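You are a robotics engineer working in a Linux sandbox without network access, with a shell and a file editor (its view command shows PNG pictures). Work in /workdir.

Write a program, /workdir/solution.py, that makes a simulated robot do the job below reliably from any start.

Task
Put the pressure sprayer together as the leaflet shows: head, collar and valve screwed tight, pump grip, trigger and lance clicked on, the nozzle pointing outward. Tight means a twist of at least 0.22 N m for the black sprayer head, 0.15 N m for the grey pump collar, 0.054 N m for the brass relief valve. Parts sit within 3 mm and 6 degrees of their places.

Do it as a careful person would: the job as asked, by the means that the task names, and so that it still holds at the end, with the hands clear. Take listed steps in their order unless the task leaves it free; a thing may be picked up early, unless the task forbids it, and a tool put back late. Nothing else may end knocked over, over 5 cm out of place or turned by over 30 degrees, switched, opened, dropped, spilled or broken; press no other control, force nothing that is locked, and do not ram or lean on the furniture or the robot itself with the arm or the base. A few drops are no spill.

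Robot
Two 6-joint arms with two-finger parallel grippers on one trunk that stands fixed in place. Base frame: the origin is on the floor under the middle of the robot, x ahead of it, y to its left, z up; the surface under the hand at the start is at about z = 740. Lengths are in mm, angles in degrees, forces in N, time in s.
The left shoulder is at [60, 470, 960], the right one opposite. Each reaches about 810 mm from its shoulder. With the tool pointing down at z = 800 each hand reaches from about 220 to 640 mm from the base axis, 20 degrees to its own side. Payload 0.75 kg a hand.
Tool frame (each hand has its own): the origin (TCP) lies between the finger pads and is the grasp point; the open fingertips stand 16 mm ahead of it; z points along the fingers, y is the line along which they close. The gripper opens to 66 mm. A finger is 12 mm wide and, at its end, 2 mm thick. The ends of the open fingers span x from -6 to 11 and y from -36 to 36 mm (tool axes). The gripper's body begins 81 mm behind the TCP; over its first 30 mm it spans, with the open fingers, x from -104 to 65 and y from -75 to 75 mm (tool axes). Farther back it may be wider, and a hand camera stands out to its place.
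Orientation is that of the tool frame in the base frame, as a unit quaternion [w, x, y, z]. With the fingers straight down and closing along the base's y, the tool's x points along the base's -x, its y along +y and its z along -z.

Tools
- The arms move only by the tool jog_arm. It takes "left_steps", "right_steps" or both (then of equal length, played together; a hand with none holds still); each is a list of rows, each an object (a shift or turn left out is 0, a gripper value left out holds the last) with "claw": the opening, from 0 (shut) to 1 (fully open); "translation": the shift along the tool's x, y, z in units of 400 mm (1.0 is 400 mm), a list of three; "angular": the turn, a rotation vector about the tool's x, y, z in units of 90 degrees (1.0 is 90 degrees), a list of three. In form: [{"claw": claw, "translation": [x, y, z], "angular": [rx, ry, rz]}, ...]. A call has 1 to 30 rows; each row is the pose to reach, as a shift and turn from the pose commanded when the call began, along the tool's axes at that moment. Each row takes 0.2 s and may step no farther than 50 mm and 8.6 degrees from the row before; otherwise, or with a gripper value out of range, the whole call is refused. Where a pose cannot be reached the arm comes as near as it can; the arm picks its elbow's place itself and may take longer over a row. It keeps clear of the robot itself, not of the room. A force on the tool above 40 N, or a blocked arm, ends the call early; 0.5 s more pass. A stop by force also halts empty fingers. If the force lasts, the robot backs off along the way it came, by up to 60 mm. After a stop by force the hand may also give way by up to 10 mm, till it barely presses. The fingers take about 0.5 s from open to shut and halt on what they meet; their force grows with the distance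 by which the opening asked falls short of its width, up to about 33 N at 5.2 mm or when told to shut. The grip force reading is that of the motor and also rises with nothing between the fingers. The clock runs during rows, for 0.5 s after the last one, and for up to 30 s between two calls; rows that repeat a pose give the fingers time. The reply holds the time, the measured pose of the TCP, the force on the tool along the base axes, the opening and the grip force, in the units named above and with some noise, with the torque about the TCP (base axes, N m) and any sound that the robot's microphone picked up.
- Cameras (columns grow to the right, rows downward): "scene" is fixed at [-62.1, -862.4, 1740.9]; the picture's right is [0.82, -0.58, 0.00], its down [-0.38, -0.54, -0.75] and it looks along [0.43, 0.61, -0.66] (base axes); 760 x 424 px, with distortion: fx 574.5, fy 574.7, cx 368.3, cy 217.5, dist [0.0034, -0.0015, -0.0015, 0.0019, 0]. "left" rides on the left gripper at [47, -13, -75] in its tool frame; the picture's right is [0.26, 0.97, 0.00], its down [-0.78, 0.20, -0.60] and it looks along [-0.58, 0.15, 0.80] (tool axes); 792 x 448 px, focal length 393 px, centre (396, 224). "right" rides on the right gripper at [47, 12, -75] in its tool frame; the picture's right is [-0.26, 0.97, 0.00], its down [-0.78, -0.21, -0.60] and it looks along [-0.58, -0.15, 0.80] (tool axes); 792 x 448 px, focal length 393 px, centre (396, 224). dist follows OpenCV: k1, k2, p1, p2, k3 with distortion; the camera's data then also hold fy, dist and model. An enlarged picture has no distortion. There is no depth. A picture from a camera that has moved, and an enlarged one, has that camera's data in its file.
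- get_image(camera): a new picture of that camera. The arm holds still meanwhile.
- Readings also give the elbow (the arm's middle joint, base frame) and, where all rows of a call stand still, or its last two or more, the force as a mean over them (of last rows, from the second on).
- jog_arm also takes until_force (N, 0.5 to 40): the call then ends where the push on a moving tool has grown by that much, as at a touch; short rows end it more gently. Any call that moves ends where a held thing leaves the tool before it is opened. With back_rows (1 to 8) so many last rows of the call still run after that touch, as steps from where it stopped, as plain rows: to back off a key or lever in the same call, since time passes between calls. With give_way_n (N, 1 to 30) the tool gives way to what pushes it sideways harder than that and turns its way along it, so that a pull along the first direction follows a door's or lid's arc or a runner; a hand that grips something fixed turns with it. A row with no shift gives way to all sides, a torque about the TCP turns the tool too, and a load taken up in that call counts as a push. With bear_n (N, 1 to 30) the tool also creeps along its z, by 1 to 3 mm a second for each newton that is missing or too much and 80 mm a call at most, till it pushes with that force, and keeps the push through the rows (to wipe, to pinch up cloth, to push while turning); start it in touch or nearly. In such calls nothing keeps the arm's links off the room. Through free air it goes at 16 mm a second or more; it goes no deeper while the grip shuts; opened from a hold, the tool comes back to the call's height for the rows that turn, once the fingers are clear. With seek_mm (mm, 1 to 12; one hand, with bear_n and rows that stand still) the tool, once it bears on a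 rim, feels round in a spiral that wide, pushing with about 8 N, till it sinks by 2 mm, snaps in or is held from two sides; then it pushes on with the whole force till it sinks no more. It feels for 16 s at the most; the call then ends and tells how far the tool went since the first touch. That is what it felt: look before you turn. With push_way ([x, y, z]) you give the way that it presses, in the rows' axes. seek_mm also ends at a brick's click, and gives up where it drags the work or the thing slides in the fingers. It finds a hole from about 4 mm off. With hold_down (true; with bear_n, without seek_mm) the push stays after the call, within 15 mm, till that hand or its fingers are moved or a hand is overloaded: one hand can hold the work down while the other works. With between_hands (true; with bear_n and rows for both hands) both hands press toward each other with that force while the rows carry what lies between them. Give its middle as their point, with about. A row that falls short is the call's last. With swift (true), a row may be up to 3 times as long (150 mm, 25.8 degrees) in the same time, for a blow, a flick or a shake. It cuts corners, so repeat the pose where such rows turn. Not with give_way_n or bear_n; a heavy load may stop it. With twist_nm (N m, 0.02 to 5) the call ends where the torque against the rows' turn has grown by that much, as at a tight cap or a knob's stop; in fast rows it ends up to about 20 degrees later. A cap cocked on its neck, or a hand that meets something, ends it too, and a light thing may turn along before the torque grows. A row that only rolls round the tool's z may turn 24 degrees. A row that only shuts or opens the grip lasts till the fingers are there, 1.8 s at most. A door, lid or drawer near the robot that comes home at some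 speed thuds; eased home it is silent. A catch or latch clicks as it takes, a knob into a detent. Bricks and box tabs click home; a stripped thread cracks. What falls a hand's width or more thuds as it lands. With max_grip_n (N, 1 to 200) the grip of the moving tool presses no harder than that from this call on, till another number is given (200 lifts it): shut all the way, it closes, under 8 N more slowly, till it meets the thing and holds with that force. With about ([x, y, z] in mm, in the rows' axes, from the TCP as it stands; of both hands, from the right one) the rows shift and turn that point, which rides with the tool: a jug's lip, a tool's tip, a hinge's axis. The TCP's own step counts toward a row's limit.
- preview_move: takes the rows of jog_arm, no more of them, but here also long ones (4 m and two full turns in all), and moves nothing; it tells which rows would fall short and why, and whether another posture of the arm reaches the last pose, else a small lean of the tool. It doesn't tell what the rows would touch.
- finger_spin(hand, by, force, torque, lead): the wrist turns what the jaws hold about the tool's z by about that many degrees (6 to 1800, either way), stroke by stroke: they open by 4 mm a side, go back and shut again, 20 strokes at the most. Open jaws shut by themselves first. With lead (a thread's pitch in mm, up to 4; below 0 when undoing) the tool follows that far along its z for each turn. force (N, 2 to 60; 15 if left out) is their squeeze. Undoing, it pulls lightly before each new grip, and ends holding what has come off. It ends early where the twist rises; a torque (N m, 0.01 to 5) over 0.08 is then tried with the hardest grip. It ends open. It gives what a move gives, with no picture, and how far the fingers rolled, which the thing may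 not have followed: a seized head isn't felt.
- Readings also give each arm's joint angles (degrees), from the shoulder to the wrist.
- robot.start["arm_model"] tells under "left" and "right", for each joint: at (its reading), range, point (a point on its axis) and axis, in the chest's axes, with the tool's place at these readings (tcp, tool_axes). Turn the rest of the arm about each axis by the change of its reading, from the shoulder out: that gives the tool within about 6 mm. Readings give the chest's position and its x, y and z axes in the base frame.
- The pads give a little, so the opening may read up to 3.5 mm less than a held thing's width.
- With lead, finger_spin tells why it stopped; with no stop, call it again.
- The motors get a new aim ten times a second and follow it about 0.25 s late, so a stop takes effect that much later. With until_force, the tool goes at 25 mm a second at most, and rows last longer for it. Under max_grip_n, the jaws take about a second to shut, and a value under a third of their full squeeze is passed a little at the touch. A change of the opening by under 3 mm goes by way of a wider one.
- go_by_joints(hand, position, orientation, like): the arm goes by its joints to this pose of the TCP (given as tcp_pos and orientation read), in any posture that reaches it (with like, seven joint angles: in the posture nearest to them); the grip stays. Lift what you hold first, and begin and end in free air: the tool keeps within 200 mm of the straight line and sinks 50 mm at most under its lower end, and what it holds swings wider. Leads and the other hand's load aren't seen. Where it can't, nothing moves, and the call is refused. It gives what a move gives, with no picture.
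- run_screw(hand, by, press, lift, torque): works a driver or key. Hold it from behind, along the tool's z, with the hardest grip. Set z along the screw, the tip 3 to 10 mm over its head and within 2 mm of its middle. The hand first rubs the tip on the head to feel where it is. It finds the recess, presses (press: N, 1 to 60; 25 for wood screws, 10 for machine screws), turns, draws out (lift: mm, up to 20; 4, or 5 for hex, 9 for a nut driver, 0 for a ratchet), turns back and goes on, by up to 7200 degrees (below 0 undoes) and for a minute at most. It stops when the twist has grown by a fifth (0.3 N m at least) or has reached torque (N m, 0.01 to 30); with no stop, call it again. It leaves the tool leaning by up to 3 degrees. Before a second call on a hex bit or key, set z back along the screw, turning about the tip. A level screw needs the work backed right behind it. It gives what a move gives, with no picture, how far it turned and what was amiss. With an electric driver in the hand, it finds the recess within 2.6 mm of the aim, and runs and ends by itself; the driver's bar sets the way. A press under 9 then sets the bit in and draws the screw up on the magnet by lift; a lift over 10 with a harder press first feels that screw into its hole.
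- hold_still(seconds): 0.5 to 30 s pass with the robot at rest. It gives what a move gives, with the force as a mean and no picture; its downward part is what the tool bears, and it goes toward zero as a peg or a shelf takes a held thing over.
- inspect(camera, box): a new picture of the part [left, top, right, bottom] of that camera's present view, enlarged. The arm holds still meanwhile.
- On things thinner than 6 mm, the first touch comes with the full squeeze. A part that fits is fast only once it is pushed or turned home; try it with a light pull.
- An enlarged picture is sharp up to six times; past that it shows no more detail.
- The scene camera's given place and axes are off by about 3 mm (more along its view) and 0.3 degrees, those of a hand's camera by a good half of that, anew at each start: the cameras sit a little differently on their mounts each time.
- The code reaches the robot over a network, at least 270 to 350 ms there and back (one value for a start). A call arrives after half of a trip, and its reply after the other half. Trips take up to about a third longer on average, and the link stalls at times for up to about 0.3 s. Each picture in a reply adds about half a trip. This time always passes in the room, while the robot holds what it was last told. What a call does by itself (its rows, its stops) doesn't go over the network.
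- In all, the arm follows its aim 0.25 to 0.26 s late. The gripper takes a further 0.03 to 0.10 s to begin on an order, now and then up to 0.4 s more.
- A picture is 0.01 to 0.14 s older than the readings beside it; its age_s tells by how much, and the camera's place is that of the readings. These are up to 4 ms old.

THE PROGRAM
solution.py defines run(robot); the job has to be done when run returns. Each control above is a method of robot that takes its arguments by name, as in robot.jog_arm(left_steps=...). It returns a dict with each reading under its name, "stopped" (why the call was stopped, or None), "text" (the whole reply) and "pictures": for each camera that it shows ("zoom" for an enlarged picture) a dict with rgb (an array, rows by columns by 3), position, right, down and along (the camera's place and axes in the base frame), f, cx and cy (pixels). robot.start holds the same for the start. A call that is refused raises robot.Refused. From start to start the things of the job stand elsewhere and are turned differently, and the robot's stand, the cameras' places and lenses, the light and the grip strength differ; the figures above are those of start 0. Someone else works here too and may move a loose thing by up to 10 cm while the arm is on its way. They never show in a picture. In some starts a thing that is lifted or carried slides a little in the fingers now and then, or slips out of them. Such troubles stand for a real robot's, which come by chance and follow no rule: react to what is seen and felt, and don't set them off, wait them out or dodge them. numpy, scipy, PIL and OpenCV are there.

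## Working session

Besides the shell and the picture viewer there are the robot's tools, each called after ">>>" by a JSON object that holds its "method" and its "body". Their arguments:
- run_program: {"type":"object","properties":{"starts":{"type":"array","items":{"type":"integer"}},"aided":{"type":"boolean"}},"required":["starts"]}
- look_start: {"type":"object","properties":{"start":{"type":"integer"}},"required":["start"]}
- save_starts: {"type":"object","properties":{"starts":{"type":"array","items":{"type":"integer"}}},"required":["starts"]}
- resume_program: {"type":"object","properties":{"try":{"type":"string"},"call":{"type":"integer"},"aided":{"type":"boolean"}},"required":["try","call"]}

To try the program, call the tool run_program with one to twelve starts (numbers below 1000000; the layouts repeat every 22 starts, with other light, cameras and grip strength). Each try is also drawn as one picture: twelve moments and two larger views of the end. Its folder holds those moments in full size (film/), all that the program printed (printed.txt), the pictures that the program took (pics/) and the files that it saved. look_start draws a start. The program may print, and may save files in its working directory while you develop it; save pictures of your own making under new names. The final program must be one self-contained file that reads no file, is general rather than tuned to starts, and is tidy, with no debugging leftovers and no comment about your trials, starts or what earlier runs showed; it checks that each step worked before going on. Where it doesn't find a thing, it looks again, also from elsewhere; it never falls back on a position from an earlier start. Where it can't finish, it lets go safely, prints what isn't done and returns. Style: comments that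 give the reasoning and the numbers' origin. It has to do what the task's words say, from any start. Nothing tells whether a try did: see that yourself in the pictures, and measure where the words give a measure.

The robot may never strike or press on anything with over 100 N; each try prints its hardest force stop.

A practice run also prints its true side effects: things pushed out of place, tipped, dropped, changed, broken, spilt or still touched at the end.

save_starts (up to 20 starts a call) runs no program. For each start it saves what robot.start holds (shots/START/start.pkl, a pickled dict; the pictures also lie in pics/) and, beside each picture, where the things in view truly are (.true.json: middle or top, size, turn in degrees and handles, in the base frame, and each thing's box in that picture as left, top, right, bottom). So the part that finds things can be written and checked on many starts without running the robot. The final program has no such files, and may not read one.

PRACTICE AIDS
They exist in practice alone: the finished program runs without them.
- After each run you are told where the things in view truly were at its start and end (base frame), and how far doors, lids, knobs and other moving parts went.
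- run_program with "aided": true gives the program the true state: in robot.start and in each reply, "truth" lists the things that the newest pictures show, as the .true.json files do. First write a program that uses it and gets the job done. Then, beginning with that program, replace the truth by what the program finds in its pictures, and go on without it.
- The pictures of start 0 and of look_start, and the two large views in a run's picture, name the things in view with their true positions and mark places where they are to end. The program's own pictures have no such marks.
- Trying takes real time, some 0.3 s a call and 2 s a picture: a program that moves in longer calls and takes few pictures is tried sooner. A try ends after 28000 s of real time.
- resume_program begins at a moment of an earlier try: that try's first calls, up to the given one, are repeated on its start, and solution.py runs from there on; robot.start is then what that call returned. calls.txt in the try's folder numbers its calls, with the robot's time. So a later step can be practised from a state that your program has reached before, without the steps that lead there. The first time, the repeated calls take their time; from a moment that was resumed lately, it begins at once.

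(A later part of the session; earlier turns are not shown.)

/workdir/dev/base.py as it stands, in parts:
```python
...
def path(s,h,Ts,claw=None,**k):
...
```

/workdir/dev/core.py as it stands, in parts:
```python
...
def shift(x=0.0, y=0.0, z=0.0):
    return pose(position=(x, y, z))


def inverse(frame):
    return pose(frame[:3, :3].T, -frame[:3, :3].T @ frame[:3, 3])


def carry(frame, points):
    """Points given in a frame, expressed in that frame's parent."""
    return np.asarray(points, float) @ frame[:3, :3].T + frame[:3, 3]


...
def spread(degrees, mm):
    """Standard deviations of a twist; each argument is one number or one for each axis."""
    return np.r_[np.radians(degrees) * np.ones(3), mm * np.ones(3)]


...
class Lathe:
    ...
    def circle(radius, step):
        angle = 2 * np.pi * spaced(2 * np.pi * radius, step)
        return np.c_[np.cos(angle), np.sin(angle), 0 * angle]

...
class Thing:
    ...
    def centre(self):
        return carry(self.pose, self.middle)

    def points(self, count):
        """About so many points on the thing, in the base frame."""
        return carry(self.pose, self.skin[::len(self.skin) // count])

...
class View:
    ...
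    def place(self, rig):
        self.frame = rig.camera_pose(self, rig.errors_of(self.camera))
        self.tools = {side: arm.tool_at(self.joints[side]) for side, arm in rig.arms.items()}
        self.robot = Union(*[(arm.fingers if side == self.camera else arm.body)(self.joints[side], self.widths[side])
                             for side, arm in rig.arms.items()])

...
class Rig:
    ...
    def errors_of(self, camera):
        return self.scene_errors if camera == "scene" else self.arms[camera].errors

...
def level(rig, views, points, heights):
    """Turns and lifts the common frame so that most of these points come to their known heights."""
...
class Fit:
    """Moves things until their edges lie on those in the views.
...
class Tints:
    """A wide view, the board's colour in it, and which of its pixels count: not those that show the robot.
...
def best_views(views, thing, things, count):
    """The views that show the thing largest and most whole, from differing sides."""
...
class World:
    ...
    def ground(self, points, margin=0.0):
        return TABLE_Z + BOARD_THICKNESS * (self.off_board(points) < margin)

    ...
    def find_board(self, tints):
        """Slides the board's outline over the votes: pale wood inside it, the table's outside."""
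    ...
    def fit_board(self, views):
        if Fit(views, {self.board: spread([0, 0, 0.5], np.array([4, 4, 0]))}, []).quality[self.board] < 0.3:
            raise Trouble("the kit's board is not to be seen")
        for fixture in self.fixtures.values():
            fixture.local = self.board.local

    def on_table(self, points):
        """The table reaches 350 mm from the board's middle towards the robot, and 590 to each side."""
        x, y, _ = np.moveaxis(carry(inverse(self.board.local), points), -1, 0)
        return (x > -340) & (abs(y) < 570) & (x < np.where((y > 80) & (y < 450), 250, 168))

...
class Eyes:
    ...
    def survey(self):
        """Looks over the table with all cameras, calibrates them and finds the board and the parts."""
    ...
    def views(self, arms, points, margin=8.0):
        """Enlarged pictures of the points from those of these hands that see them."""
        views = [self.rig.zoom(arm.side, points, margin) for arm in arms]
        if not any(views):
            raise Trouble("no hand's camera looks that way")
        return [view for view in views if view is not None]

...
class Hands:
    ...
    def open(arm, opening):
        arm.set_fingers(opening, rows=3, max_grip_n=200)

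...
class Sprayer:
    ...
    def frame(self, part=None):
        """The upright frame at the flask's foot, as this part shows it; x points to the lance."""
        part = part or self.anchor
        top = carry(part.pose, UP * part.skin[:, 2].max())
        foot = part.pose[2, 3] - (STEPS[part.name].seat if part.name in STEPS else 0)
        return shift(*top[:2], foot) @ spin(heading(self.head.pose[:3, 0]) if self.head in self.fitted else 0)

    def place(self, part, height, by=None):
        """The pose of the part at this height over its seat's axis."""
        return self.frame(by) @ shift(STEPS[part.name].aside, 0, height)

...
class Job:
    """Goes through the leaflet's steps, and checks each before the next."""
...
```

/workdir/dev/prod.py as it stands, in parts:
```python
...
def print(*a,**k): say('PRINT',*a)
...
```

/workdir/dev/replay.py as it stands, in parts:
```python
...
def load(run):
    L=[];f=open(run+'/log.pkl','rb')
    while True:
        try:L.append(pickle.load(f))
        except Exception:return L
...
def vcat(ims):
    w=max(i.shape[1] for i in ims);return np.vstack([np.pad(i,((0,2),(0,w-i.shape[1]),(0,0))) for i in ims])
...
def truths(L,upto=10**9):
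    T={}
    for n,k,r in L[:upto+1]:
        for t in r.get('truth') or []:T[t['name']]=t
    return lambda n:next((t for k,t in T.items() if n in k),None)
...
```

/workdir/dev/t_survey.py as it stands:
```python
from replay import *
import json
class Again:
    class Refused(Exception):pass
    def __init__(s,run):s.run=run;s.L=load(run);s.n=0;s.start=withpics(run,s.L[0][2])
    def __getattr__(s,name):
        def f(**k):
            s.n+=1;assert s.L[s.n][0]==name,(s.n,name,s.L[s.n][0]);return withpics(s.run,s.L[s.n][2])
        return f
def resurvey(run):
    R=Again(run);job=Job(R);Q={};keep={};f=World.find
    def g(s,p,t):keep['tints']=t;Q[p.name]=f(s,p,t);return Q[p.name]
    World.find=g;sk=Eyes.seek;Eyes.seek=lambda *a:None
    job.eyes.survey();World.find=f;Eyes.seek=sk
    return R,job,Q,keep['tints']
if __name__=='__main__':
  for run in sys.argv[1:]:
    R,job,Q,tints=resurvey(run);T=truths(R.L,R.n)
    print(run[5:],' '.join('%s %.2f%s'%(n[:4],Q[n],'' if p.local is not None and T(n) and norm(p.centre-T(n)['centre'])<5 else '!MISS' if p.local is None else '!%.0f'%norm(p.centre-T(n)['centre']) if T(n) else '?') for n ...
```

```bash
cd /workdir && cat > /tmp/b.py <<'E'
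from t_survey import *
import core
_l=core.level
K={}
class Stop(Exception):pass
def lv(rig,views,points,heights):
    K['p']=points.copy();K['h']=heights.copy();f=views[5].frame.copy();_l(rig,views,points,heights);K['c']=views[5].frame@inverse(f);raise Stop()
core.level=lv
_c=core.calibrate
def cal(*a):
    r=_c(*a);K['n']=r[0];return r
core.calibrate=cal
ims=[]
for run in sys.argv[1:]:
    R=Again('runs/'+run);job=Job(R)
    try:job.eyes.survey()
    except Stop:pass
    P=carry(K['c'],K['p']);o=P[:,2]-K['h'];b=K['h']>745
    pickle.dump(K,open('cache/lev_%s.pkl'%run,'wb'))
    print(run,K['n'],'board n%d'%b.sum(),np.percentile(o[b],[10,50,90]),'table n%d'%(~b).sum(),np.percentile(o[~b],[10,50,90]))
    im=np.full((600,1200,3),128,np.uint8)
    for p,v in zip(P,o):
        c=cv2.applyColorMap(np.uint8([[np.clip(128+v*20,0,255)]]),cv2.COLORMAP_JET)[0,0]
        cv2.circle(im,(int(600-p[1]),int(800-p[0])),3,c.tolist(),-1)
    B=carry(job.world.board.local,np.array([[-160,-420,0],[160,-420,0],[160,420,0],[-160,420,0]]));cv2.polylines(im,[np.int32(np.c_[600-B[:,1],800-B[:,0]])],True,(0,0,0))
    ims.append(cv2.resize(im,None,fx=.7,fy=.7,interpolation=cv2.INTER_AREA))
cv2.imwrite('v/a.png',vcat(ims[:2]))
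E
./py /tmp/b.py 046_start184 046_start171
```

```text
046_start184 {'left': np.int64(1327), 'right': np.int64(1997), 'scene': np.int64(508)} board n159 [-3.73 22.31 61.59] table n162 [-6.17 -0.12  6.36]
046_start171 {'left': np.int64(2203), 'right': np.int64(2159), 'scene': np.int64(700)} board n99 [-3.12  9.53 63.81] table n506 [-3.2   0.01  4.26]
```

View /workdir/v/a.png

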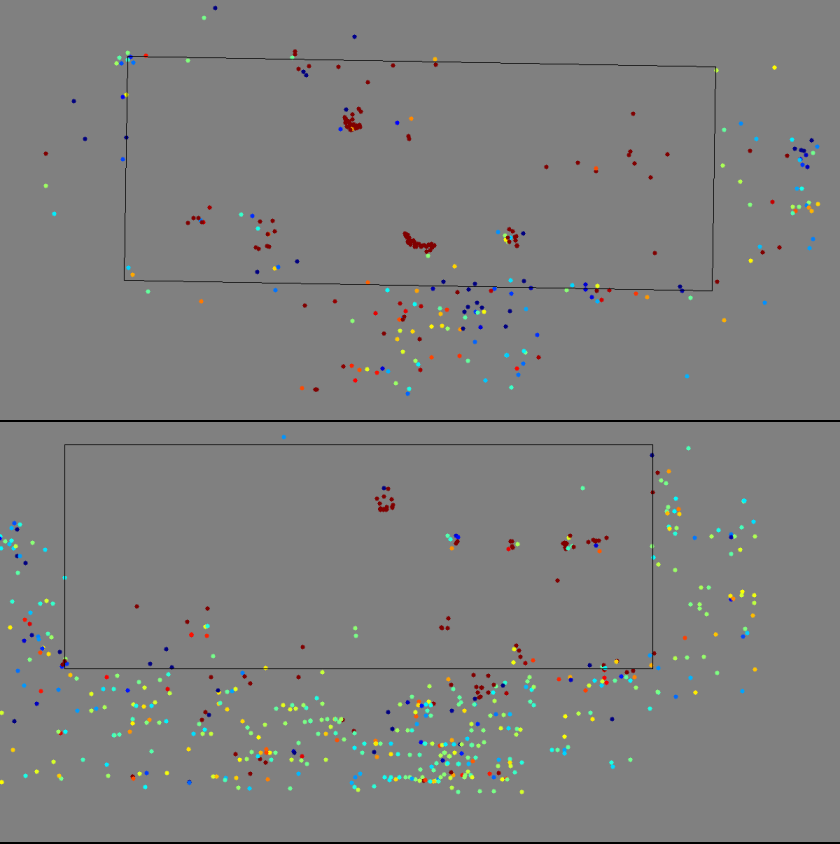

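```bash
cd /workdir && cat > dev/t_level.py <<'E'
from t_survey import *
import core,os
class Stop(Exception):pass
_c,_l=core.calibrate,core.level
def calibrated(run):
    """job, views, points just after the calibration"""
    K={};f='cache/cal_%s.pkl'%run
    def cal(rig,views):
        if os.path.exists(f):
            e,r=pickle.load(open(f,'rb'))
            for c in e:rig.errors_of(c)[:]=e[c]
            for v in views:v.place(rig)
        else:
            r=_c(rig,views);pickle.dump(({c:rig.errors_of(c).copy() for c in rig.first},r),open(f,'wb'))
        K.update(v=views,p=r[1]);raise Stop()
    core.calibrate=cal
    R=Again('runs/'+run);job=Job(R)
    try:job.eyes.survey()
    except Stop:pass
    core.calibrate=_c
    return R,job,K['v'],K['p']
def zerr(W,views,T):
    o=[]
    d=(W.board.local[:3,3]-T('board')['centre'])*[1,1,0]
    for n in 'flask strainer seal barrel collar grip trigger'.split():
        p=W.parts[n];t=T(n)
        if not t or t['tilt']:continue
        p.local=shift(*(t['centre']+d))@shift(*-p.middle)
        V=best_views(views,p,W.things,5)
        q=Fit(V,{p:spread([.5,.5,0],np.array([2.5,2.5,3]))},W.things).quality[p]
        o.append(p.centre[2]-t['centre'][2])
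    for p in W.parts.values():p.local=None
    return np.array(o)
if __name__=='__main__':
  for run in sys.argv[1:]:
    run=run.split('/')[-1]
    R,job,views,P=calibrated(run);W,rig=job.world,job.rig;T=truths(R.L,R.n)
    tints=[Tints(v,job.eyes.boards) for v in views];W.find_board(tints);P=P[W.on_table(P)];level(rig,views,P,W.ground(P));W.fit_board(views)
    a=zerr(W,views,T)
    F=Fit(views,{W.board:spread([.5,.8,.2],np.array([2,2,3]))},[])
    B=W.board.local;C=carry(B,np.array([[x,y,0] for x in(-160,160) for y in (-420,420)]));level(rig,views,C,np.full(4,749.))
    W.find_board(tints);W.fit_board(views);b=zerr(W,views,T)
    print(run,'n%d'%len(P),'A',a.round(1),'| board q%.2f'%F.quality[W.board],(C[:,2]-749).round(1),'B',b.round(1),flush=True)
E
cat dev/par.sh; time dev/par.sh dev/t_level.py runs/046_* runs/044_*
```

```text
#!/bin/bash
# par.sh script args... : splits args over 2 processes
s=$1; shift; n=$(( ($#+1)/2 )); ./py $s "${@:1:$n}" > /tmp/pa.txt 2>&1 & ./py $s "${@:$((n+1))}" > /tmp/pb.txt 2>&1; wait; cat /tmp/pa.txt /tmp/pb.txt
046_start171 n605 A [-1.2 -1.1 -0.7 -0.6 -0.7] | board q0.61 [-0.5 -1.1 -0.6 -1.1] B [-0.4 -0.1  0.1 -0.1  0.1]
046_start175 n509 A [-7.1 -1.4 -2.4 -3.8 -0.7 -0.6] | board q0.60 [ 0.4 -3.6 -0.4 -4.4] B [-3.9  1.8  0.8 -0.3  0.6  0.2]
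046_start176 n337 A [ 0.6 -0.3 -0.5 -0.1 -0.6  0.8] | board q0.67 [ 0.3 -0.7  0.7 -0.2] B [ 0.8  0.1 -0.5 -0.4 -0.7  0.6]
046_start178 n525 A [-0.5  0.8  0.3  0.3 -0.8 -2.  -1. ] | board q0.68 [-1.1 -0.4 -0.5  0.2] B [ 0.2  1.1  0.7  0.4  0.  -1.3 -0. ]
046_start179 n301 A [-0.5  0.2 -0.4 -0.5 -0.2 -1.4 -0.3] | board q0.65 [ 0.3 -1.2  0.7 -0.9] B [-0.2  0.9  0.4  0.4  0.1 -1.5 -0.9]
046_start182 n564 A [-0.4  1.7  0.4  0.5  0.6 -0.2  0.7] | board q0.65 [-0.  -0.4  0.8  0.4] B [-0.7  1.4  0.6  0.5  0.1 -0.8  0.9]
046_start184 n321 A [-4.  -3.6 -3.2 -4.9 -2.3 -4.2 -2.3] | board q0.63 [-2.7  1.4 -5.8 -1.6] B [-2.5 -1.4 -2.9 -2.6  1.2 -1.7  0.5]
046_start185 n324 A [-0.7 -0.8 -0.9 -1.5 -0.6 -1.2] | board q0.60 [-0.9 -0.4 -1.9 -1.4] B [ 0.7  0.   0.1 -0.3  0.6  0.4]
046_start188 n401 A [ 0.3 -0.4 -0.8 -0.4 -0.9  0. ] | board q0.59 [-0.4 -0.7 -0.3 -0.6] B [ 0.7  0.7 -0.2 -0.1 -0.5  0.6]
046_start190 n481 A [ 0.  -0.  -0.6 -1.4 -0.6 -0.3 -0.2] | board q0.73 [ 0.8 -1.6 -0.1 -2.6] B [ 0.8  1.3  0.7  0.4 -1.   0.4  0.5]
044_start150 n257 A [-0.3  0.3 -0.8 -1.4 -0.8  0.2] | board q0.64 [ 0.8 -0.7  0.8 -0.7] B [-0.2  0.6 -0.5 -1.3 -1.1 -0.6]
044_start151 n547 A [ 0.7  0.5 -0.4 -0.8 -0.4] | board q0.63 [-0.6 -0.2 -0.4 -0.1] B [ 0.8  0.8 -0.2 -0.4  0.1]
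044_start152 n226 A [-1.5 -0.4 -0.2 -1.9 -1.8 -0.8] | board q0.66 [-0.8 -0.1 -1.9 -1.2] B [-0.3  0.1  0.3 -0.7 -0.8  0.5]
044_start153 n506 A [-3.3  1.3 -0.2 -0.3 -0.6 -0.2] | board q0.65 [-0.4 -0.5 -0.1 -0.2] B [-3.   1.7  0.2  0.1 -0.2 -0.1]
044_start155 n625 A [-2.8  2.2 -0.5 -0.7  0.3 -0.1] | board q0.71 [-0.5 -0.  -0.5 -0.1] B [-2.6  2.2 -0.3 -0.6  0.6  0.3]
044_start156 n393 A [-4.7  0.8  0.5 -0.4 -1.1 -1.4 -1.1] | board q0.64 [-0.8 -0.1 -1.6 -0.9] B [-4.1  1.   1.   0.6  0.1 -0.6 -0.1]
044_start158 n491 A [-5.6  1.3 -1.  -0.9 -1.7 -1. ] | board q0.69 [-0.2 -0.4 -0.  -0.2] B [-5.2  1.7 -0.7 -0.6 -1.6 -0.8]
044_start159 n471 A [ 0.5  1.  -0.   0.2  0.1 -0.1  0.5] | board q0.73 [ 0.  -0.7  0.6 -0.1] B [0.6 1.3 0.4 0.4 0.5 0.2 0.2]
044_start161 n319 A [-1.  -0.1 -0.5 -1.9 -0.9 -1.  -0.6] | board q0.67 [-0.5 -1.1 -0.4 -1. ] B [-0.2  1.2  0.4 -0.8 -0.2 -0.3 -0. ]
044_start165 n388 A [-5.   0.9 -0.2 -1.1 -0.7 -0.7  0.3] | board q0.68 [ 0.  -0.9  0.4 -0.5] B [-5.2  1.3  0.4 -0.4 -0.2 -0.5  0.3]
044_start166 n687 A [ 0.9  0.3 -0.1 -0.2 -0.4  0.7] | board q0.61 [-0.3 -0.4 -0.  -0.2] B [ 1.1  0.6  0.1  0.1 -0.2  1. ]
044_start170 n664 A [-0.5  0.9 -0.1  0.3  0.3 -0.9 -0.1] | board q0.70 [-0.6 -0.7  0.4  0.2] B [-0.1  1.3  0.5  0.6  0.2  0.1 -0.1]
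real	4m32.615s
user	8m35.467s
sys	0m19.666s
```

```bash
cd /workdir; grep -n "DROP\|seek\|!!\|DONE\|PRINT\|find(collar" runs/046_start175/out.txt | tail -50; cat src/75_hands.py
```

```text
9:[54 p356 84s] .find(collar) -> 0.53  cpu5
44:[83 p471 168s] DONE flask 84s 29 calls cpu4
58:[95 p493 193s] .!! travel(L) Trouble injected drop
59:[95 p493 193s] PRINT strainer: injected drop
74:[113 p516 220s] .seek(strainer)
83:[122 p535 236s] .seek ->  [378.9 192.2 758.2] t86 true [371.0, 189.0, 759.0] y113 t87 cpu4
111:[161 p605 299s] DONE strainer 130s 78 calls cpu22
125:[177 p668 341s] .!! travel(L) Trouble injected drop
126:[177 p668 341s] PRINT seal: injected drop
141:[195 p700 373s] .seek(seal)
150:[204 p729 392s] .seek ->  [492.8 223.1 749.3] t0 true [485.0, 220.0, 751.0] y-133 t0 cpu7
188:[256 p838 480s] DONE seal 182s 95 calls cpu37
258:[409 p1232 754s] DONE head 274s 153 calls cpu13
272:[424 p1265 786s] .!! travel(L) Trouble injected drop
273:[424 p1265 786s] PRINT barrel: injected drop
288:[442 p1295 817s] .seek(barrel)
297:[451 p1314 832s] .seek ->  [501.7 309.7 805.7] t0 true [494.0, 307.0, 808.0] y-97 t0 cpu3
324:[503 p1394 908s] DONE barrel 154s 94 calls cpu14
352:[558 p1464 996s] DONE rod 88s 55 calls cpu4
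366:[570 p1486 1025s] .!! travel(R) Trouble injected drop
367:[570 p1486 1025s] PRINT collar: injected drop
382:[588 p1505 1050s] .seek(collar)
385:[593 p1512 1057s] ..find(collar) -> 0.58  
391:[597 p1516 1065s] .seek ->  [ 433.7 -307.2  752.3] t3 true [425.0, -309.0, 749.0] y-95 t180 cpu2
443:[709 p1730 1227s] !! enter(R 215 rod) Trouble the collar keeps landing on the rod
444:[709 p1730 1227s] PRINT collar: the collar keeps landing on the rod
518:[923 p2302 1548s] !! enter(R 201 barrel) Trouble the collar keeps landing on the barrel
519:[923 p2302 1548s] PRINT collar: the collar keeps landing on the barrel
579:[1069 p2740 1758s] !! enter(R 201 barrel) Trouble the collar keeps landing on the barrel
580:[1069 p2740 1758s] PRINT collar: the collar keeps landing on the barrel
655:[1218 p3114 1990s] !! enter(R 201 barrel) Trouble the collar keeps landing on the barrel
656:[1218 p3114 1990s] PRINT collar: the collar keeps landing on the barrel
716:[1389 p3575 2235s] !! enter(R 201 barrel) Trouble the collar keeps landing on the barrel
717:[1389 p3575 2235s] PRINT collar: the collar keeps landing on the barrel
718:[1389 p3575 2235s] PRINT Stopped, because the collar would not go on in 6 attempts. Not done: collar, grip, valve, trigger, lance.
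# --------------------------------------------------------------------------------------
# Taking parts and putting them down
# --------------------------------------------------------------------------------------

HAND_ROOM = 90.0    # the gripper's body reaches 77 mm to each side
STEADY = 24.0       # degrees: a part is put down only in a way that it doesn't easily fall from


class Hands:
    """Takes loose parts, however they lie, and lets go of them again."""

    def __init__(self, rig, world, pilot, eyes):
        self.rig, self.world, self.pilot, self.eyes = rig, world, pilot, eyes

    def take(self, part, goals, any_yaw=True):
        """Grasps the part so that it can be brought to the goals, and returns the plan."""
        for _ in range(5):
            plans = plan_grasps(self.pilot, part, goals, any_yaw)
            if plans and (plan := self.grasp(part, plans)):
                return plan
            if not (plans or self.turn_over(part, goals, any_yaw) or self.make_room(part)):
                raise Trouble(f"no grasp reaches the {part.name} where it lies")
        raise Trouble(f"the {part.name} could not be taken")

    def grasp(self, part, plans):
        """Follows the first plan that has a free way. If the part has moved, finds it and returns None."""
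        for plan in plans:
            with contextlib.suppress(NoWay):
                plan.arm.opening = plan.hold.opening
                self.pilot.approach(plan.arm, part.pose @ plan.grasp, 45)
                break
        else:
            raise Trouble(f"there is no free way to the {part.name}")
        arm, hold, expected = plan.arm, plan.hold, part.centre
        # Someone may move the part while the hand is on its way, so it is looked at twice more.
        for back, tolerance in ((20, spread(2, 2.5)), (0, spread(1.5, 1.3))):
            views = self.eyes.views([arm], carry(part.pose, part.skin))
            if not self.eyes.fit(views, {part: doubt(part, 1, 1.6, 2)}) or norm(part.centre - expected) > 8:
                self.pilot.back_off(arm)
                self.eyes.seek(part, expected)
                return None
            target = part.pose @ plan.grasp @ shift(z=-back)
            self.pilot.glide(arm, target)
            if arm.settle(target, tolerance) > 5:
                raise Trouble(f"the fingers are held up on their way to the {part.name}")
        arm.set_fingers(hold.opening)       # a joint may still slip by 2 mm in the next second
        arm.settle(target, 1.2 * tolerance)
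        arm.set_fingers(hold.width + 5)
        arm.set_fingers(0, rows=3, max_grip_n=hold.squeeze)
        # The pads give, so the opening reads up to 3.5 mm less than the width.
        if not max(1.0, hold.width - 4.5) < arm.width < hold.width + 2.5:
            raise Trouble(f"the fingers shut to {arm.width:.0f} mm on the {part.name}, not to {hold.width:.0f}")
        part.local, part.arm, arm.load = inverse(arm.tool) @ part.pose, arm, part
        return plan

    def lift(self, arm):
        """High enough to clear the board's cups."""
        rises = [rise for rise in (45, 35, 25) if arm.joints_for(shift(z=rise) @ arm.tool, -1) is not None]
        before = arm.tool[2, 3]
        self.pilot.glide(arm, shift(z=rises[0]) @ arm.tool if rises else arm.tool @ shift(z=-40))
        if arm.tool[2, 3] < before + 10 and arm.reading("force")[2] < -10:
            name = arm.load.name
            self.release(arm)
            raise Trouble(f"the {name} is caught and can't be lifted")

    def release(self, arm, relax=True):
        part = arm.load
        if relax:
            arm.relax()
        part.local, part.arm, arm.load = part.pose, None, None
        self.open(arm, arm.width + 9)
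        self.pilot.back_off(arm)

    @staticmethod
    def open(arm, opening):
        arm.set_fingers(opening, rows=3, max_grip_n=200)

    def free_spots(self, part, wish):
        """Level places with room for the part and a hand, the nearest to `wish` first."""
        spots = carry(self.world.board.local, list(itertools.product(range(-250, 61, 30), range(-360, 361, 30), [0])))
        spots[:, 2] = self.world.ground(spots)
        clear = self.world.clearance(spots, [part]) - part.radius
        usable = (abs(self.world.off_board(spots)) > 0.7 * part.radius + 10) & (clear > 10)
        cost = norm(spots - wish) + 8 * np.maximum(0, 60 - clear)
        return spots[usable][np.argsort(cost[usable])]

    def put(self, arm, place):
        """Sets the held part down in this pose."""
        part = arm.load
        self.pilot.travel(arm, shift(z=30) @ place @ inverse(part.local))
        self.eyes.look_in_hand(arm)
        for rise in (8, -1):
            self.pilot.glide(arm, shift(z=rise) @ place @ inverse(part.local))
            arm.settle(shift(z=rise) @ place @ inverse(part.local), spread(2, np.array([4, 4, 2])), tries=3)
        self.release(arm)
        part.local = place

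    def put_aside(self, arm):
        """Sets the held part down as this grasp allows: steadily if it can be, else on its foot, else as it hangs."""
        part, grasp = arm.load, inverse(arm.load.local)
        widths = arm.width, arm.width + 9
        room, hand = self.pilot.gauge(arm, widths, [part], alone=True), carry(grasp, hand_shape(*widths)[1])
        turns = [spin(yaw) for yaw in range(0, 360, 15)]
        steady = [rest @ each for rest in part.rests(STEADY) for each in (turns if part.turned else turns[:1])]
        hanging = [each @ pose(part.pose[:3, :3]) @ shift(*-part.middle) for each in turns]
        spots = self.free_spots(part, part.centre)[:120:4]
        for (rests, drop), spot in itertools.product(((steady, 4), (turns, 1), (hanging, 50)), spots):
            ways = []
            for rest in rests:
                lowest = carry(rest, part.skin)[:, 2].min(), carry(rest, hand)[:, 2].min() - 1
                place = shift(*spot) @ shift(z=-min(lowest)) @ rest
                if lowest[0] - lowest[1] < drop:
                    cost = strain(arm, place @ grasp) + strain(arm, shift(z=30) @ place @ grasp) - 3 * place[2, 2]
                    ways.append((cost, place))
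            for cost, place in sorted(ways, key=lambda way: way[0]):
                if cost < np.inf and room(arm.joints_for(place @ grasp)) > 0:
                    return self.put(arm, place)
        raise Trouble(f"there is no place to put the {part.name} down")

    def turn_over(self, part, goals, any_yaw):
        """No single grasp will do, so the part is laid down where and how the next will. False if it can't be."""
        now, middle = part.local, carry(self.world.board.local, (-110, 0, 0))
        # The collar and the grip can be turned right over only by way of their narrow rims.
        for steadiness, wish in itertools.product((STEADY, STEADY / 3), ((part.centre + middle) / 2, middle)):
            spot, found = self.free_spots(part, wish)[0], []
            for rest in [rest for rest in part.rests(steadiness) if rest[2, 2] > -0.5]:
                place = shift(*spot) @ rest
                if round(heading(rest[:3, 0])) % 45 == 0:
                    stops = [shift(z=30) @ place, place]
                    first = search_grasps(self.pilot, part, stops, part.turned, range(80, -61, -20), 15)
                    part.local = place
                    second = first and plan_grasps(self.pilot, part, goals, any_yaw)
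                    part.local = now
                    if second:
                        found.append((first[0].cost + second[0].cost, first, place))
            if found:
                self.move(part, *min(found, key=lambda way: way[0])[1:])
                return True
        return False

    def make_room(self, part):
        """Sets the nearest loose part that crowds this one farther off. False if there is none to be taken."""
        def distance(other):
            return norm((carry(other.pose, other.skin) - part.centre)[:, :2]).min() - part.radius

        loose = [other for other in self.world.parts.values() if other is not part and other.name != "flask"
                 and other.local is not None and other.centre[2] < TABLE_Z + 100 and distance(other) < HAND_ROOM]
        for other in sorted(loose, key=lambda other: distance(other) - other.radius + 50 * (other.name in HOLDERS)):
            spots, axes = self.free_spots(other, other.centre), other.pose[:3, :3] * [not other.turned, 0, 1]
            rest = max(other.rests(STEADY / 3), key=lambda rest: (rest[:3, :3] * axes).sum())       # as it lies now
            for spot in spots[norm(spots - part.centre) > part.radius + other.radius + HAND_ROOM][:12:4]:
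                place = shift(*spot) @ rest
                if plans := plan_grasps(self.pilot, other, [shift(z=30) @ place, place], other.turned):
                    self.move(other, plans, place)
                    return True
        return False

    def move(self, part, plans, place):
        if plan := self.grasp(part, plans):
            self.lift(plan.arm)
            self.put(plan.arm, place @ spin(plan.yaw))
```

```bash
cd /workdir && cat src/65_grasps.py src/90_job.py
```

```text
# --------------------------------------------------------------------------------------
# Choosing the hand and the grasp
# --------------------------------------------------------------------------------------

PAD_X = 4.0     # the middle of the pads near the fingertips, along the tool's x


class Hold:
    """A place to take a part: `height` up its axis and `aside` of it, where it is `width` thick.

    `depth` is the pads' spot along the tool's z; `cost` ranks the hold among the part's others.
    """

    def __init__(self, height, width, depth, cost=0.0, aside=0.0, squeeze=200):
        self.height, self.width, self.depth, self.cost = height, width, depth, cost
        self.aside, self.squeeze = aside, squeeze
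        self.opening = min(FULL_OPENING, width + 18)

    def grasp(self, azimuth, pitch, roll):
        """The tool's pose in the part's frame. At pitch 90 it comes along the axis, from the top."""
        return shift(z=self.height) @ pose(tool_axes(azimuth, pitch, roll)) @ shift(-PAD_X, self.aside, -self.depth)


# For each part the best pitch and the holds. Long parts go in from high up, where the arm
# reaches only with a flatter hand. Deep holds come first, as they outlast a slide. The seal is
# taken lightly by its wall, so that it stays round.
HOLDS = {
    "flask": (60, [Hold(144, 42.4, 10), Hold(117, 53.8, 6, cost=0.6)]),
    "strainer": (70, [Hold(86.5, 42, 4), Hold(86.5, 42, 10, cost=1)]),
    "seal": (90, [Hold(2.1, 4, depth, cost, aside, squeeze=12) for aside in (19.2, -19.2)
                  for depth, cost in ((13.5, 0), (15.5, 2))]),
    "head": (75, [Hold(34, 52, 7), Hold(41, 52, 8, cost=0.5), Hold(60.5, 33, 9, cost=2), Hold(62.5, 33, 9, cost=2.3)]),
    "barrel": (60, [Hold(116.5, 32.2, 4), Hold(116.5, 32.2, 10, cost=1)]),
    "rod": (60, [Hold(133, 8, 7), Hold(133, 8, 13.5, cost=1.5)]),
    "collar": (75, [Hold(9, 42.2, 10), Hold(11.5, 42.2, 10, cost=0.7)]),
    "grip": (75, [Hold(20.5, 38, 6), Hold(21, 38, 12, cost=1)]),
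    "valve": (65, [Hold(16, 15.8, 10), Hold(18, 15.8, 13, cost=1)]),
    "trigger": (75, [Hold(17.2, 20.6, 11), Hold(17.2, 20.6, 13, cost=1)]),
    "lance": (70, [Hold(27, 15.6, 8), Hold(30, 15.6, 9, cost=0.7)]),
}


def far_side(grasp):
    """In a ring's frame, the level direction from the pads that hold its wall to the opposite wall."""
    return -unit(carry(grasp, (PAD_X, 0, 13)) * [1, 1, 0])


def arriving(part, grasp):
    """The tool's pose in the frame of the part's place. The seal arrives with its far side dipped."""
    return pose(turn(np.cross(UP, far_side(grasp)) * np.radians(12))) @ grasp if part.name == "seal" else grasp


def strain(arm, tool):
    """How awkward a pose is for the arm: near a limit, the stretched elbow or the straight wrist."""
    joints = arm.joints_for(tool, 1.5)
    if joints is None:
        return np.inf
    _, shoulder, elbow, forearm, wrist, roll = np.degrees(joints)
    return (max(0, shoulder - 66) / 3 + max(0, 42 - elbow) / 15 + 0.4 * (forearm / 90) ** 2
            + max(0, 35 - wrist) / 15 + max(0, wrist - 110) / 10 + (roll / 170) ** 4)


def fits_hand(part, hold, grasp):
    """Whether the hand, on its way in and while it shuts, touches the part with the pads alone."""
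    skin = carry(inverse(grasp), part.skin)
    for width, back in ((hold.width + 1, 0), (hold.opening, 0), (hold.opening, 15), (hold.opening, 35)):
        if Union(PALM, hand_shape(width)[0]).distance(skin + back * UP).min() < (3 if width == hold.opening else -0.5):
            return False
    # Fingers that brush a wider section squeeze the part away; they may be 2.5 mm off.
    wider = skin[abs(skin[:, 1]) > hold.width / 2 + 1.5]
    return hand_shape(hold.width + 1, hold.opening)[0].distance(wider).min(initial=9) > 2.5 or part.name == "seal"


class Plan:
    """Which arm takes a part by which hold and grasp, and how the part arrives turned about its axis."""

    def __init__(self, cost, arm, hold, grasp, yaw):
        self.cost, self.arm, self.hold, self.grasp, self.yaw = cost, arm, hold, grasp, yaw


def plan_grasps(pilot, part, goals, any_yaw=True):
    """The ways to take the part where it is and bring it to each goal, the best first.

    The search is finer where the choice is small: for the lance, or if a coarse one finds nothing.
    """
    coarse = (90, 80, 70, 60, 50, 45, 40, 35, 30, 20, 10, 0)
    return (part.name != "lance" and search_grasps(pilot, part, goals, any_yaw, coarse, 15)
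            or search_grasps(pilot, part, goals, any_yaw, range(90, -1, -5), 5))


def search_grasps(pilot, part, goals, any_yaw, pitches, step):
    options = []
    best_pitch, holds = HOLDS[part.name]
    for arm, hold, pitch, roll in itertools.product(pilot.rig.arms.values(), holds, pitches, (0, 180)):
        # A standing part is reached farthest straight from the shoulder, a lying one best from above.
        way = UP if abs(part.pose[2, 2]) < 0.8 else arm.shoulder - part.centre
        azimuths = np.arange(0, 360, step) + heading(way @ part.pose[:3, :3])
        grasps = [hold.grasp(azimuth, pitch, roll) for azimuth in azimuths]
        picks = [strain(arm, part.pose @ grasp) if (part.pose @ grasp)[2, 2] < -0.25 else np.inf for grasp in grasps]
        if min(picks) == np.inf:
            continue
        arrivals = [arriving(part, grasp) for grasp in grasps]
        places = [max(strain(arm, goal @ grasp) for goal in goals) if any_yaw or pick < np.inf else np.inf
                  for grasp, pick in zip(arrivals, picks)]
        # The hand's own camera sees the part's foot only within these angles from the tool's axis,
        # and next to nothing of the rod if it looks along it.
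        foot = inverse(grasps[0])[:3, 3] - arm.mount[:3, 3]
        blind = (int(not 10 < np.degrees(np.arctan2(-foot[0], foot[2])) < 60)
                 + 3 * (part.name == "rod" and norm((grasps[0] @ arm.mount)[:2, 3]) < 25))
        for i, pick in enumerate(picks):
            for j in range(len(grasps)) if any_yaw else [i]:
                cost = 0.5 * pick + places[j] + hold.cost + abs(pitch - best_pitch) / 40 + roll / 400 + 0.6 * blind
                if cost < np.inf:
                    options.append((cost, arm, hold, grasps[i], arrivals[j], azimuths[j] - azimuths[i]))
    gauge, rooms = functools.cache(lambda arm, widths: pilot.gauge(arm, widths, [part], alone=True)), {}

    def room(arm, hold, grasp, picking):
        opening, frame = (hold.opening, part.pose) if picking else (hold.width + 8, goals[-1])
        key = arm, picking, id(grasp)
        if key not in rooms:
            rooms[key] = np.inf if not picking or fits_hand(part, hold, grasp) else -1
            for back in (0, 20, 45):
                joints = arm.joints_for(frame @ grasp @ shift(z=-back)) if rooms[key] > 0 else None
                widths = opening if back else hold.width, opening
                rooms[key] = -1 if joints is None else min(rooms[key], gauge(arm, widths)(joints))
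        return rooms[key]

    plans = []
    for cost, arm, hold, taken, given, yaw in sorted(options, key=lambda option: option[0]):
        if len(plans) > 3 and cost > plans[3].cost:
            break
        if room(arm, hold, taken, True) > 0.8 and room(arm, hold, given, False) > 0.5:
            cost += 3 / room(arm, hold, taken, True) + 1 / room(arm, hold, given, False)
            rivals = [plan for plan in plans if plan.grasp is taken and plan.arm is arm]
            if all(cost < rival.cost for rival in rivals):
                plans = [plan for plan in plans if plan not in rivals] + [Plan(cost, arm, hold, taken, yaw)]
                plans.sort(key=lambda plan: plan.cost)
    return plans[:4]


# --------------------------------------------------------------------------------------
# The job
# --------------------------------------------------------------------------------------

ATTEMPTS = 6        # for each part


class Job:
    """Goes through the leaflet's steps, and checks each before the next."""

    def __init__(self, robot):
        self.rig, self.world = Rig(robot), World()
        self.pilot = Pilot(self.rig, self.world)
        self.eyes = Eyes(self.rig, self.world, self.pilot)
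        self.hands = Hands(self.rig, self.world, self.pilot, self.eyes)
        self.sprayer = Sprayer(self.world, self.eyes)
        self.yaw = 0.0          # how the part in hand is to arrive turned about its axis
        self.clicked = set()    # the parts whose catches were heard to take
        self.doubted = set()    # those of them that may have popped since
        self.proven = False     # whether head and collar were tried again after the work on the handle

    def run(self):
        self.eyes.survey()
        for part in self.world.parts.values():
            self.do(part)
        if self.rig.link.pops:      # some catch let go during a later step, so each is pressed once more
            self.doubted = set(self.clicked)
            for part in [part for part in self.sprayer.fitted if part in self.doubted]:
                self.sprayer.fitted.remove(part)
                self.do(part, first_attempt=1)

    def do(self, part, first_attempt=0):
        for attempt in range(first_attempt, ATTEMPTS):
            try:
                if attempt:
                    self.recover(part, regrasp=attempt % 2 == 0)
                return self.stand_flask() if part is self.sprayer.flask else self.fit_on(part)
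            except Trouble as trouble:
                print(f"{part.name}: {trouble}")
        raise Lost(f"the {part.name} would not go on in {ATTEMPTS} attempts")

    def spot_cost(self, spots, ignore=()):
        """How badly these spots suit the work. Only before the board does an upright hand reach over the sprayer."""
        world, sprayer = self.world, self.sprayer
        near, far = np.sort([norm((spots - arm.shoulder)[:, :2]) for arm in self.rig.arms.values()], axis=0)
        return ((np.maximum(0, near - 490) / 25) ** 2 + np.maximum(0, far - 560) / 30
                + abs(world.off_board(spots) - 80) / 60
                + np.clip(spots[:, 1], 0, 40) / 50      # the right hand has the higher work
                + np.maximum(0, 90 - TRUNK.distance(spots)) / 10
                + (np.maximum(0, 160 - world.clearance(spots, [sprayer.flask, *sprayer.fitted, *ignore])) / 45) ** 3)

    def best_spot(self):
        strip = itertools.product((-240, -255, -270), range(-300, 301, 10), [-BOARD_THICKNESS])
        spots = carry(self.world.board.local, list(strip))
        return spots[self.spot_cost(spots).argmin()]

    def stand_flask(self):
        """Sets the flask on the table where the work is best done."""
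        flask, place = self.sprayer.flask, shift(*self.best_spot())
        goals = [shift(z=30) @ place, place]
        if not flask.arm:
            self.yaw = self.hands.take(flask, goals).yaw
            self.hands.lift(flask.arm)
        arm = flask.arm
        self.eyes.look_in_hand(arm)
        self.choose_yaw(arm, goals)
        self.hands.put(arm, place @ spin(self.yaw))
        self.pilot.watch(self.rig.other(arm), ring(place, 30, [20, 80, 140]), 300, ignore=[flask])
        self.sprayer.locate([self.rig.other(arm), arm])

    def keep_in_reach(self, part):
        """Takes the open flask to a good spot if someone has moved it to a bad one, or if it blocks this part."""
        sprayer, spots = self.sprayer, np.array([self.sprayer.frame()[:3, 3], self.best_spot()])
        bad, bad_anyway = (self.spot_cost(spots, ignore) @ [1, -1] > 3.5 for ignore in ([], [part]))
        if not bad or sprayer.holds(sprayer.head) or not bad_anyway and plan_grasps(self.pilot, part, self.goals(part)):
            return
        with sprayer.as_one():
            self.do(sprayer.flask)
        spilt = []
        while sprayer.fitted and not self.is_on_sprayer(sprayer.fitted[-1]):
            spilt.append(sprayer.fitted.pop())
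            spilt[-1].local = None
        for each in reversed(spilt):
            self.do(each, first_attempt=1)

    def fit_on(self, part):
        sprayer = self.sprayer
        if part.arm or not sprayer.holds(part) or not (part.name in ("seal", *THREADS) or self.is_home(part)):
            if not part.arm and not sprayer.holds(part):
                self.keep_in_reach(part)
            self.check(part, self.bring(part))
        if part.name == "seal":
            self.check(part, self.line_up(part))
        elif part.name in THREADS:
            Screwer(self, part).run()
        if not self.is_home(part):
            raise Trouble(f"the {part.name} is not home")
        sprayer.add(part)

    def check(self, part, arm):
        if not self.sprayer.look_at(part, [self.rig.other(arm), arm]):
            raise Trouble(f"the {part.name} is not seen in its place")

    def is_home(self, part):
        """The task allows 3 mm and 6 degrees; a little is kept for the error of measuring."""
        if STEPS[part.name].clicks and part not in self.clicked - self.doubted:
            return False
        offset = self.sprayer.offset(part)
        if part.name == "lance":        # its nozzle has to point outward too
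            return norm(offset[:3, 3]) < 2.8 and np.degrees(norm(turn_vector(offset[:3, :3]))) < 4.5
        top = UP * part.skin[:, 2].max()        # the foot of a tube is out of sight
        return norm(carry(offset, top) - top) < 2.8 and angle_between(offset[:3, 2], UP) < 4.5

    def bring(self, part):
        """Takes the part, finds its way in, lowers or clicks it and lets go. Returns the arm."""
        step, sprayer = STEPS[part.name], self.sprayer
        inside = sprayer.holds(part)
        if step.aside and not part.arm and not inside:
            # The push on the trigger, at the handle's end, can twist the head back by a few degrees.
            if part.name == "lance" and not self.proven:
                Screwer(self, self.world.parts["collar"]).prove(THREADS["head"].twist)
                self.proven = True
            self.face(part)
        goals = self.goals(part)
        self.rig.link.latched = inside and part in self.clicked
        if not part.arm and inside:
            self.yaw = heading(sprayer.offset(part)[:3, 0]) * (part.name != "lance")
            self.hands.take(part, [goals[-1] @ spin(self.yaw)], any_yaw=False)
        elif not part.arm:
            self.yaw = self.hands.take(part, goals, any_yaw=part.name != "lance").yaw
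            self.hands.lift(part.arm)
        arm = part.arm
        if not inside:
            self.hold_over(arm, goals)
            for height, base in step.mouths:
                (self.hook if part.name == "seal" else self.enter)(arm, height, self.world.parts[base])
        if step.clicks:
            self.click(arm)
            return arm
        if part.name != "seal":
            self.lower(arm, step.rest)
            if not sprayer.holds(part):
                raise Trouble(f"the {part.name} has left its way in")
        self.hands.release(arm)
        return arm

    def goals(self, part):
        """The part's poses high over its place, and where it is let go."""
        step = STEPS[part.name]
        return [self.sprayer.place(part, height) for height in (step.mouths[0][0] + 35, step.seat + step.rest)]

    def face(self, part):
        """Turns the sprayer if the part's hole is hard to reach as it stands, or would be after a small turn."""
        @functools.cache
        def cost(angle):
            self.sprayer.turn(-angle)
            plans = plan_grasps(self.pilot, part, self.goals(part), part.turned)
            screwing = best_screwing(self.sprayer, part, self.rig.arms.values())[0] if part.name in THREADS else 0
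            self.sprayer.turn(angle)
            return min(9, plans[0].cost + screwing) if plans else 9

        def cost_round(angle):
            return np.mean([cost((angle + by) % 360) for by in (-20, 0, 0, 20)])

        if cost_round(0) > 1.8:
            best = min(range(0, 340, 20), key=lambda angle: cost_round(angle) + angle / 1000)
            if cost_round(best) < cost_round(0) - 0.6:
                Screwer(self, self.world.parts["collar"]).turn_sprayer(best)

    def choose_yaw(self, arm, goals):
        """Keeps the planned yaw if the part, as it now sits in the fingers, can arrive so; else the nearest."""
        part, grasp = arm.load, arriving(arm.load, inverse(arm.load.local))
        room = self.pilot.gauge(arm, (arm.width, arm.width + 8), [part], alone=True)
        for change in sorted(range(-180, 180, 10), key=abs) if part.name != "lance" else [0]:
            joints = [arm.joints_for(goal @ spin(self.yaw + change) @ grasp, 0.5) for goal in goals]
            if all(each is not None for each in joints) and room(joints[-1]) > -2.5:
                self.yaw += change
                return
        raise NoWay(f"the {part.name} can't be brought to its place as it is held")

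    def tool_for(self, arm, height, base=None):
        """The tool's pose that has the held part at this height over its seat."""
        return self.sprayer.place(arm.load, height, base) @ spin(self.yaw) @ arriving(arm.load, inverse(arm.load.local))

    def height(self, arm, base=None):
        return arm.load.pose[2, 3] - self.sprayer.frame(base)[2, 3]

    def hold_over(self, arm, goals):
        """Carries the part over its place, has the other hand look from the side, and measures both."""
        part, watcher = arm.load, self.rig.other(arm)
        mouth = STEPS[part.name].mouths[0][0]
        self.eyes.look_in_hand(arm)
        self.choose_yaw(arm, goals)
        self.pilot.travel(arm, self.tool_for(arm, mouth + 35))
        self.watch_mouth(arm, mouth)
        self.sprayer.locate([watcher, arm])
        self.eyes.look_in_hand(arm, [watcher])

    def watch_mouth(self, arm, height, anew=False):
        """The watching hand looks across the holding hand's line of sight; if `anew`, also across its own last."""
        watcher, mouth = self.rig.other(arm), self.sprayer.place(arm.load, height)
        unlike = [unit((mouth - each.camera_at(each.joints))[:3, 3]) for each in [arm] + [watcher] * anew]
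        foot = arm.load.skin[arm.load.skin[:, 2] < 1]
        self.pilot.watch(watcher, ring(mouth, norm(foot).max() + 4, [2, 10, 20]), 220, 20, unlike, [arm.load])

    def measure(self, arm, height, base, sides=1):
        """Fits the held part and those that it is to meet in the same pictures, so that the arms' errors drop out.

        One picture tells the distance to some 3 mm only. So the watching hand looks from a second
        place if fewer than `sides` cameras see both parts.
        """
        part, watcher = arm.load, self.rig.other(arm)
        points = np.vstack([carry(part.pose, part.skin[part.skin[:, 2] < 80]),
                            ring(self.sprayer.place(part, height, base), 25, [-20])])
        views = self.eyes.views([arm, watcher], points)
        if sum(len(Sighting(view, base, self.world.things, 1.2).points) > 25 for view in views) < sides:
            self.watch_mouth(arm, height, anew=True)
            views += self.eyes.views([watcher], points)
        bases = [self.world.parts[name] for mouth, name in STEPS[part.name].mouths if mouth <= height]
        doubts = {each: doubt(each, 1.5 if each.name == "rod" else 0, [1.5, 1.5, 1], 1.5) for each in bases}
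        if part not in self.eyes.fit(views, {part: doubt(part, 2, 1.5), **doubts}):
            self.eyes.look_in_hand(arm, [watcher])
        if base is self.sprayer.anchor:
            self.sprayer.align()

    def enter(self, arm, mouth, base):
        """Centres the part just over a mouth and sinks it; if it lands on the rim, lifts it and tries again."""
        part, step = arm.load, STEPS[arm.load.name]
        for attempt in range(6):
            if attempt:
                arm.relax()
                self.pilot.glide(arm, self.tool_for(arm, mouth + 8, base))      # friction takes up to 4 mm of a lift
            elif abs(self.height(arm, base) - mouth - 3) > 3:
                self.pilot.glide(arm, self.tool_for(arm, mouth + 5, base))
            self.measure(arm, mouth, base, sides=3 if attempt else 2)
            arm.settle(self.tool_for(arm, mouth + 2, base), spread(1.8, np.array([step.play, step.play, 1.8])),
                       part.local[:3, 3], tries=25)
            goal = mouth - step.depth
            for _ in range(int((self.height(arm, base) - goal + 3) / 2.5) + 1):
                arm.sink(2.5)
                if self.height(arm, base) < goal or arm.touching:
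                    break
            self.measure(arm, mouth, base)
            aside = norm((part.pose - self.sprayer.place(part, mouth, base))[:2, 3])
            if self.height(arm, base) < goal + 1 and aside < 3:
                return
        raise Trouble(f"the {part.name} keeps landing on the {base.name}")

    def hook(self, arm, mouth, strainer):
        """A finger is inside the seal, so it can't be lowered flat. Its far side is dipped over the
        strainer's collar and drawn up to it; let go, the near side falls into place."""
        seal = arm.load
        for beyond, rise, play in ((3, 9, 2.0), (2.5, 0, 1.2), (0.6, 0, 0.9)):
            self.measure(arm, mouth, strainer)
            away = (self.sprayer.frame() @ spin(self.yaw))[:3, :3] @ far_side(inverse(seal.local))
            fingertip = carry(arriving(seal, inverse(seal.local)), (PAD_X, 0, 16))[2]
            height = mouth + rise + max(-1, 2 - fingertip)      # the fingertip stays 2 mm over the collar
            target = shift(*away * beyond) @ self.tool_for(arm, height, strainer)
            self.pilot.glide(arm, target)
            arm.settle(target, spread(3, play * np.array([1, 1, 1.4])), seal.local[:3, 3], tries=12)

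    def line_up(self, seal):
        """The neck, the strainer's flange and the seal are equally wide. Fingers that shut on all three, once each
        way, bring them into line, and a seal that hangs on the collar drops. Returns the arm."""
        def pinch(roll):
            axes = tool_axes(heading(seal.pose[:3, 2]) + 90, 90, roll)      # at roll 0, along the seal's slope
            return pose(axes, carry(self.sprayer.frame(), UP * (STEPS["seal"].seat - 2))) @ shift(-PAD_X, 0, -10)

        ways = [(arm, rolls) for arm in self.rig.arms.values() for rolls in itertools.product((0, 180), (90, 270))]
        arm, rolls = min(ways, key=lambda way: sum(strain(way[0], pinch(roll)) for roll in way[1])
                         + norm((way[0].tool - seal.pose)[:3, 3]) / 200)
        arm.opening = FULL_OPENING
        self.pilot.approach(arm, pinch(rolls[0]), 30)
        self.pilot.watch(self.rig.other(arm), ring(seal.pose, 25, [0, 10]), 220, 20, ignore=[seal])
        for roll, pace in zip(rolls, (0.3, 1.0)):
            self.pilot.glide(arm, pinch(roll), pace)
            if arm.settle(pinch(roll), spread(3, np.array([1.5, 1.5, 2]))) > 5:
                raise Trouble("the fingers are held up on their way round the seal")
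            arm.set_fingers(48)
            arm.set_fingers(0, max_grip_n=15)
            Hands.open(arm, FULL_OPENING)
        self.pilot.back_off(arm)
        return arm

    def lower(self, arm, above_seat):
        """Leads the part down its axis until it is there or stops."""
        goal = STEPS[arm.load.name].seat + above_seat
        for _ in range(8):
            before = self.height(arm)
            if before < goal + 1.5:
                break
            self.pilot.glide(arm, self.tool_for(arm, max(before - 25, goal)), pace=0.2)
            if before - self.height(arm) < 0.3 * min(25, before - goal):
                break

    def click(self, arm):
        """Presses harder and harder until the catch is heard (at about 7 N), and lets go.

        It snaps a millimetre short of home and pops out again if eased there. So one harder push
        follows, and a light one lasts while the fingers open.
        """
        part, link = arm.load, self.rig.link
        self.lower(arm, 2)
        joints, pops = arm.joints, link.pops
        for force in (5, 9, 13, 17, 21, 25):
            snapped = link.latched
            arm.follow([arm.pressing(joints, push(self.sprayer, part, force))], 0.15, rest=2)
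            if snapped and force > 9:
                break
        arm.follow([arm.pressing(arm.joints, push(self.sprayer, part, 4))], 0.15, rest=1)
        self.hands.release(arm, relax=False)
        (self.clicked.add if link.latched else self.clicked.discard)(part)
        self.doubted.discard(part)
        link.pops = pops
        self.sprayer.locate([self.rig.other(arm), arm])     # the push slides it by some millimetres

    def recover(self, part, regrasp):
        """After trouble: frees the hands and finds out where the part is."""
        sprayer = self.sprayer
        self.rig.link.call("hold_still", seconds=1.5)       # what fell comes to rest
        for arm in self.rig.arms.values():
            if arm.load not in (None, part):                # it was being taken out of the way
                self.recover(arm.load, regrasp=True)
            arm.relax()
            if arm.load and arm.width < 1.0:
                part.local, part.arm, arm.load = part.pose, None, None
            if not arm.load:
                Hands.open(arm, max(arm.opening, arm.width + 9))
                if not self.pilot.is_clear(arm):
                    self.pilot.back_off(arm)
            elif part is not sprayer.flask and sprayer.holds(part):
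                self.hands.release(arm)
            elif self.pilot.gauge(arm, alone=True)(arm.joints) < 15:
                self.hands.lift(arm)
            arm.go(arm.joints - SAG)
        if part.arm and part is not sprayer.flask:
            self.pilot.watch(self.rig.other(part.arm), sprayer.outline(), 330, ignore=[sprayer.flask, *sprayer.fitted])
            sprayer.locate([self.rig.other(part.arm), part.arm])
        if part.arm and regrasp:
            self.hands.put_aside(part.arm)
        elif not part.arm and not self.is_on_sprayer(part):
            if part.local is None or part is not sprayer.flask and sprayer.holds(part) or not self.eyes.confirm(part):
                self.eyes.seek(part, None if part.local is None else part.centre)

    def is_on_sprayer(self, part):
        """If the part was last known up on the sprayer, both hands look for it there."""
        sprayer, (left, right) = self.sprayer, self.rig.arms.values()
        if part is sprayer.flask or part.local is None or part.centre[2] < TABLE_Z + 100:
            return False
        mouth = sprayer.place(part, STEPS[part.name].mouths[-1][0])
        self.pilot.watch(left, ring(mouth, 20, [0, 15]), 260, ignore=[part])
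        self.pilot.watch(right, ring(mouth, 20, [0, 15]), 260, unlike=[unit((mouth - left.tool)[:3, 3])], ignore=[part])
        sprayer.locate([left, right])
        return sprayer.look_at(part, [left, right])

    def finish(self):
        """Lets go safely and takes the hands clear."""
        for arm in self.rig.arms.values():
            with contextlib.suppress(Trouble):
                arm.relax()
                if arm.load and arm.load is not self.sprayer.flask and self.sprayer.holds(arm.load):
                    self.hands.release(arm)
                elif arm.load:
                    self.hands.lift(arm)
                    self.hands.put_aside(arm)
                elif self.world.board.local is not None and not self.pilot.is_clear(arm):
                    Hands.open(arm, max(arm.opening, arm.width + 9))
                    self.pilot.back_off(arm)
        for arm in self.rig.arms.values():
            with contextlib.suppress(Trouble):
                if self.world.board.local is not None:
                    self.pilot.park(arm)


def run(robot):
    job = Job(robot)
    try:
        job.run()
        print("The sprayer is put together.")
    except Exception as reason:     # whatever it was, the hands must not be left holding a part
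        missing = [name for name in STEPS if job.world.parts[name] not in job.sprayer.fitted]
        print(f"Stopped, because {reason}. Not done: {', '.join(missing)}.")
    job.finish()
```

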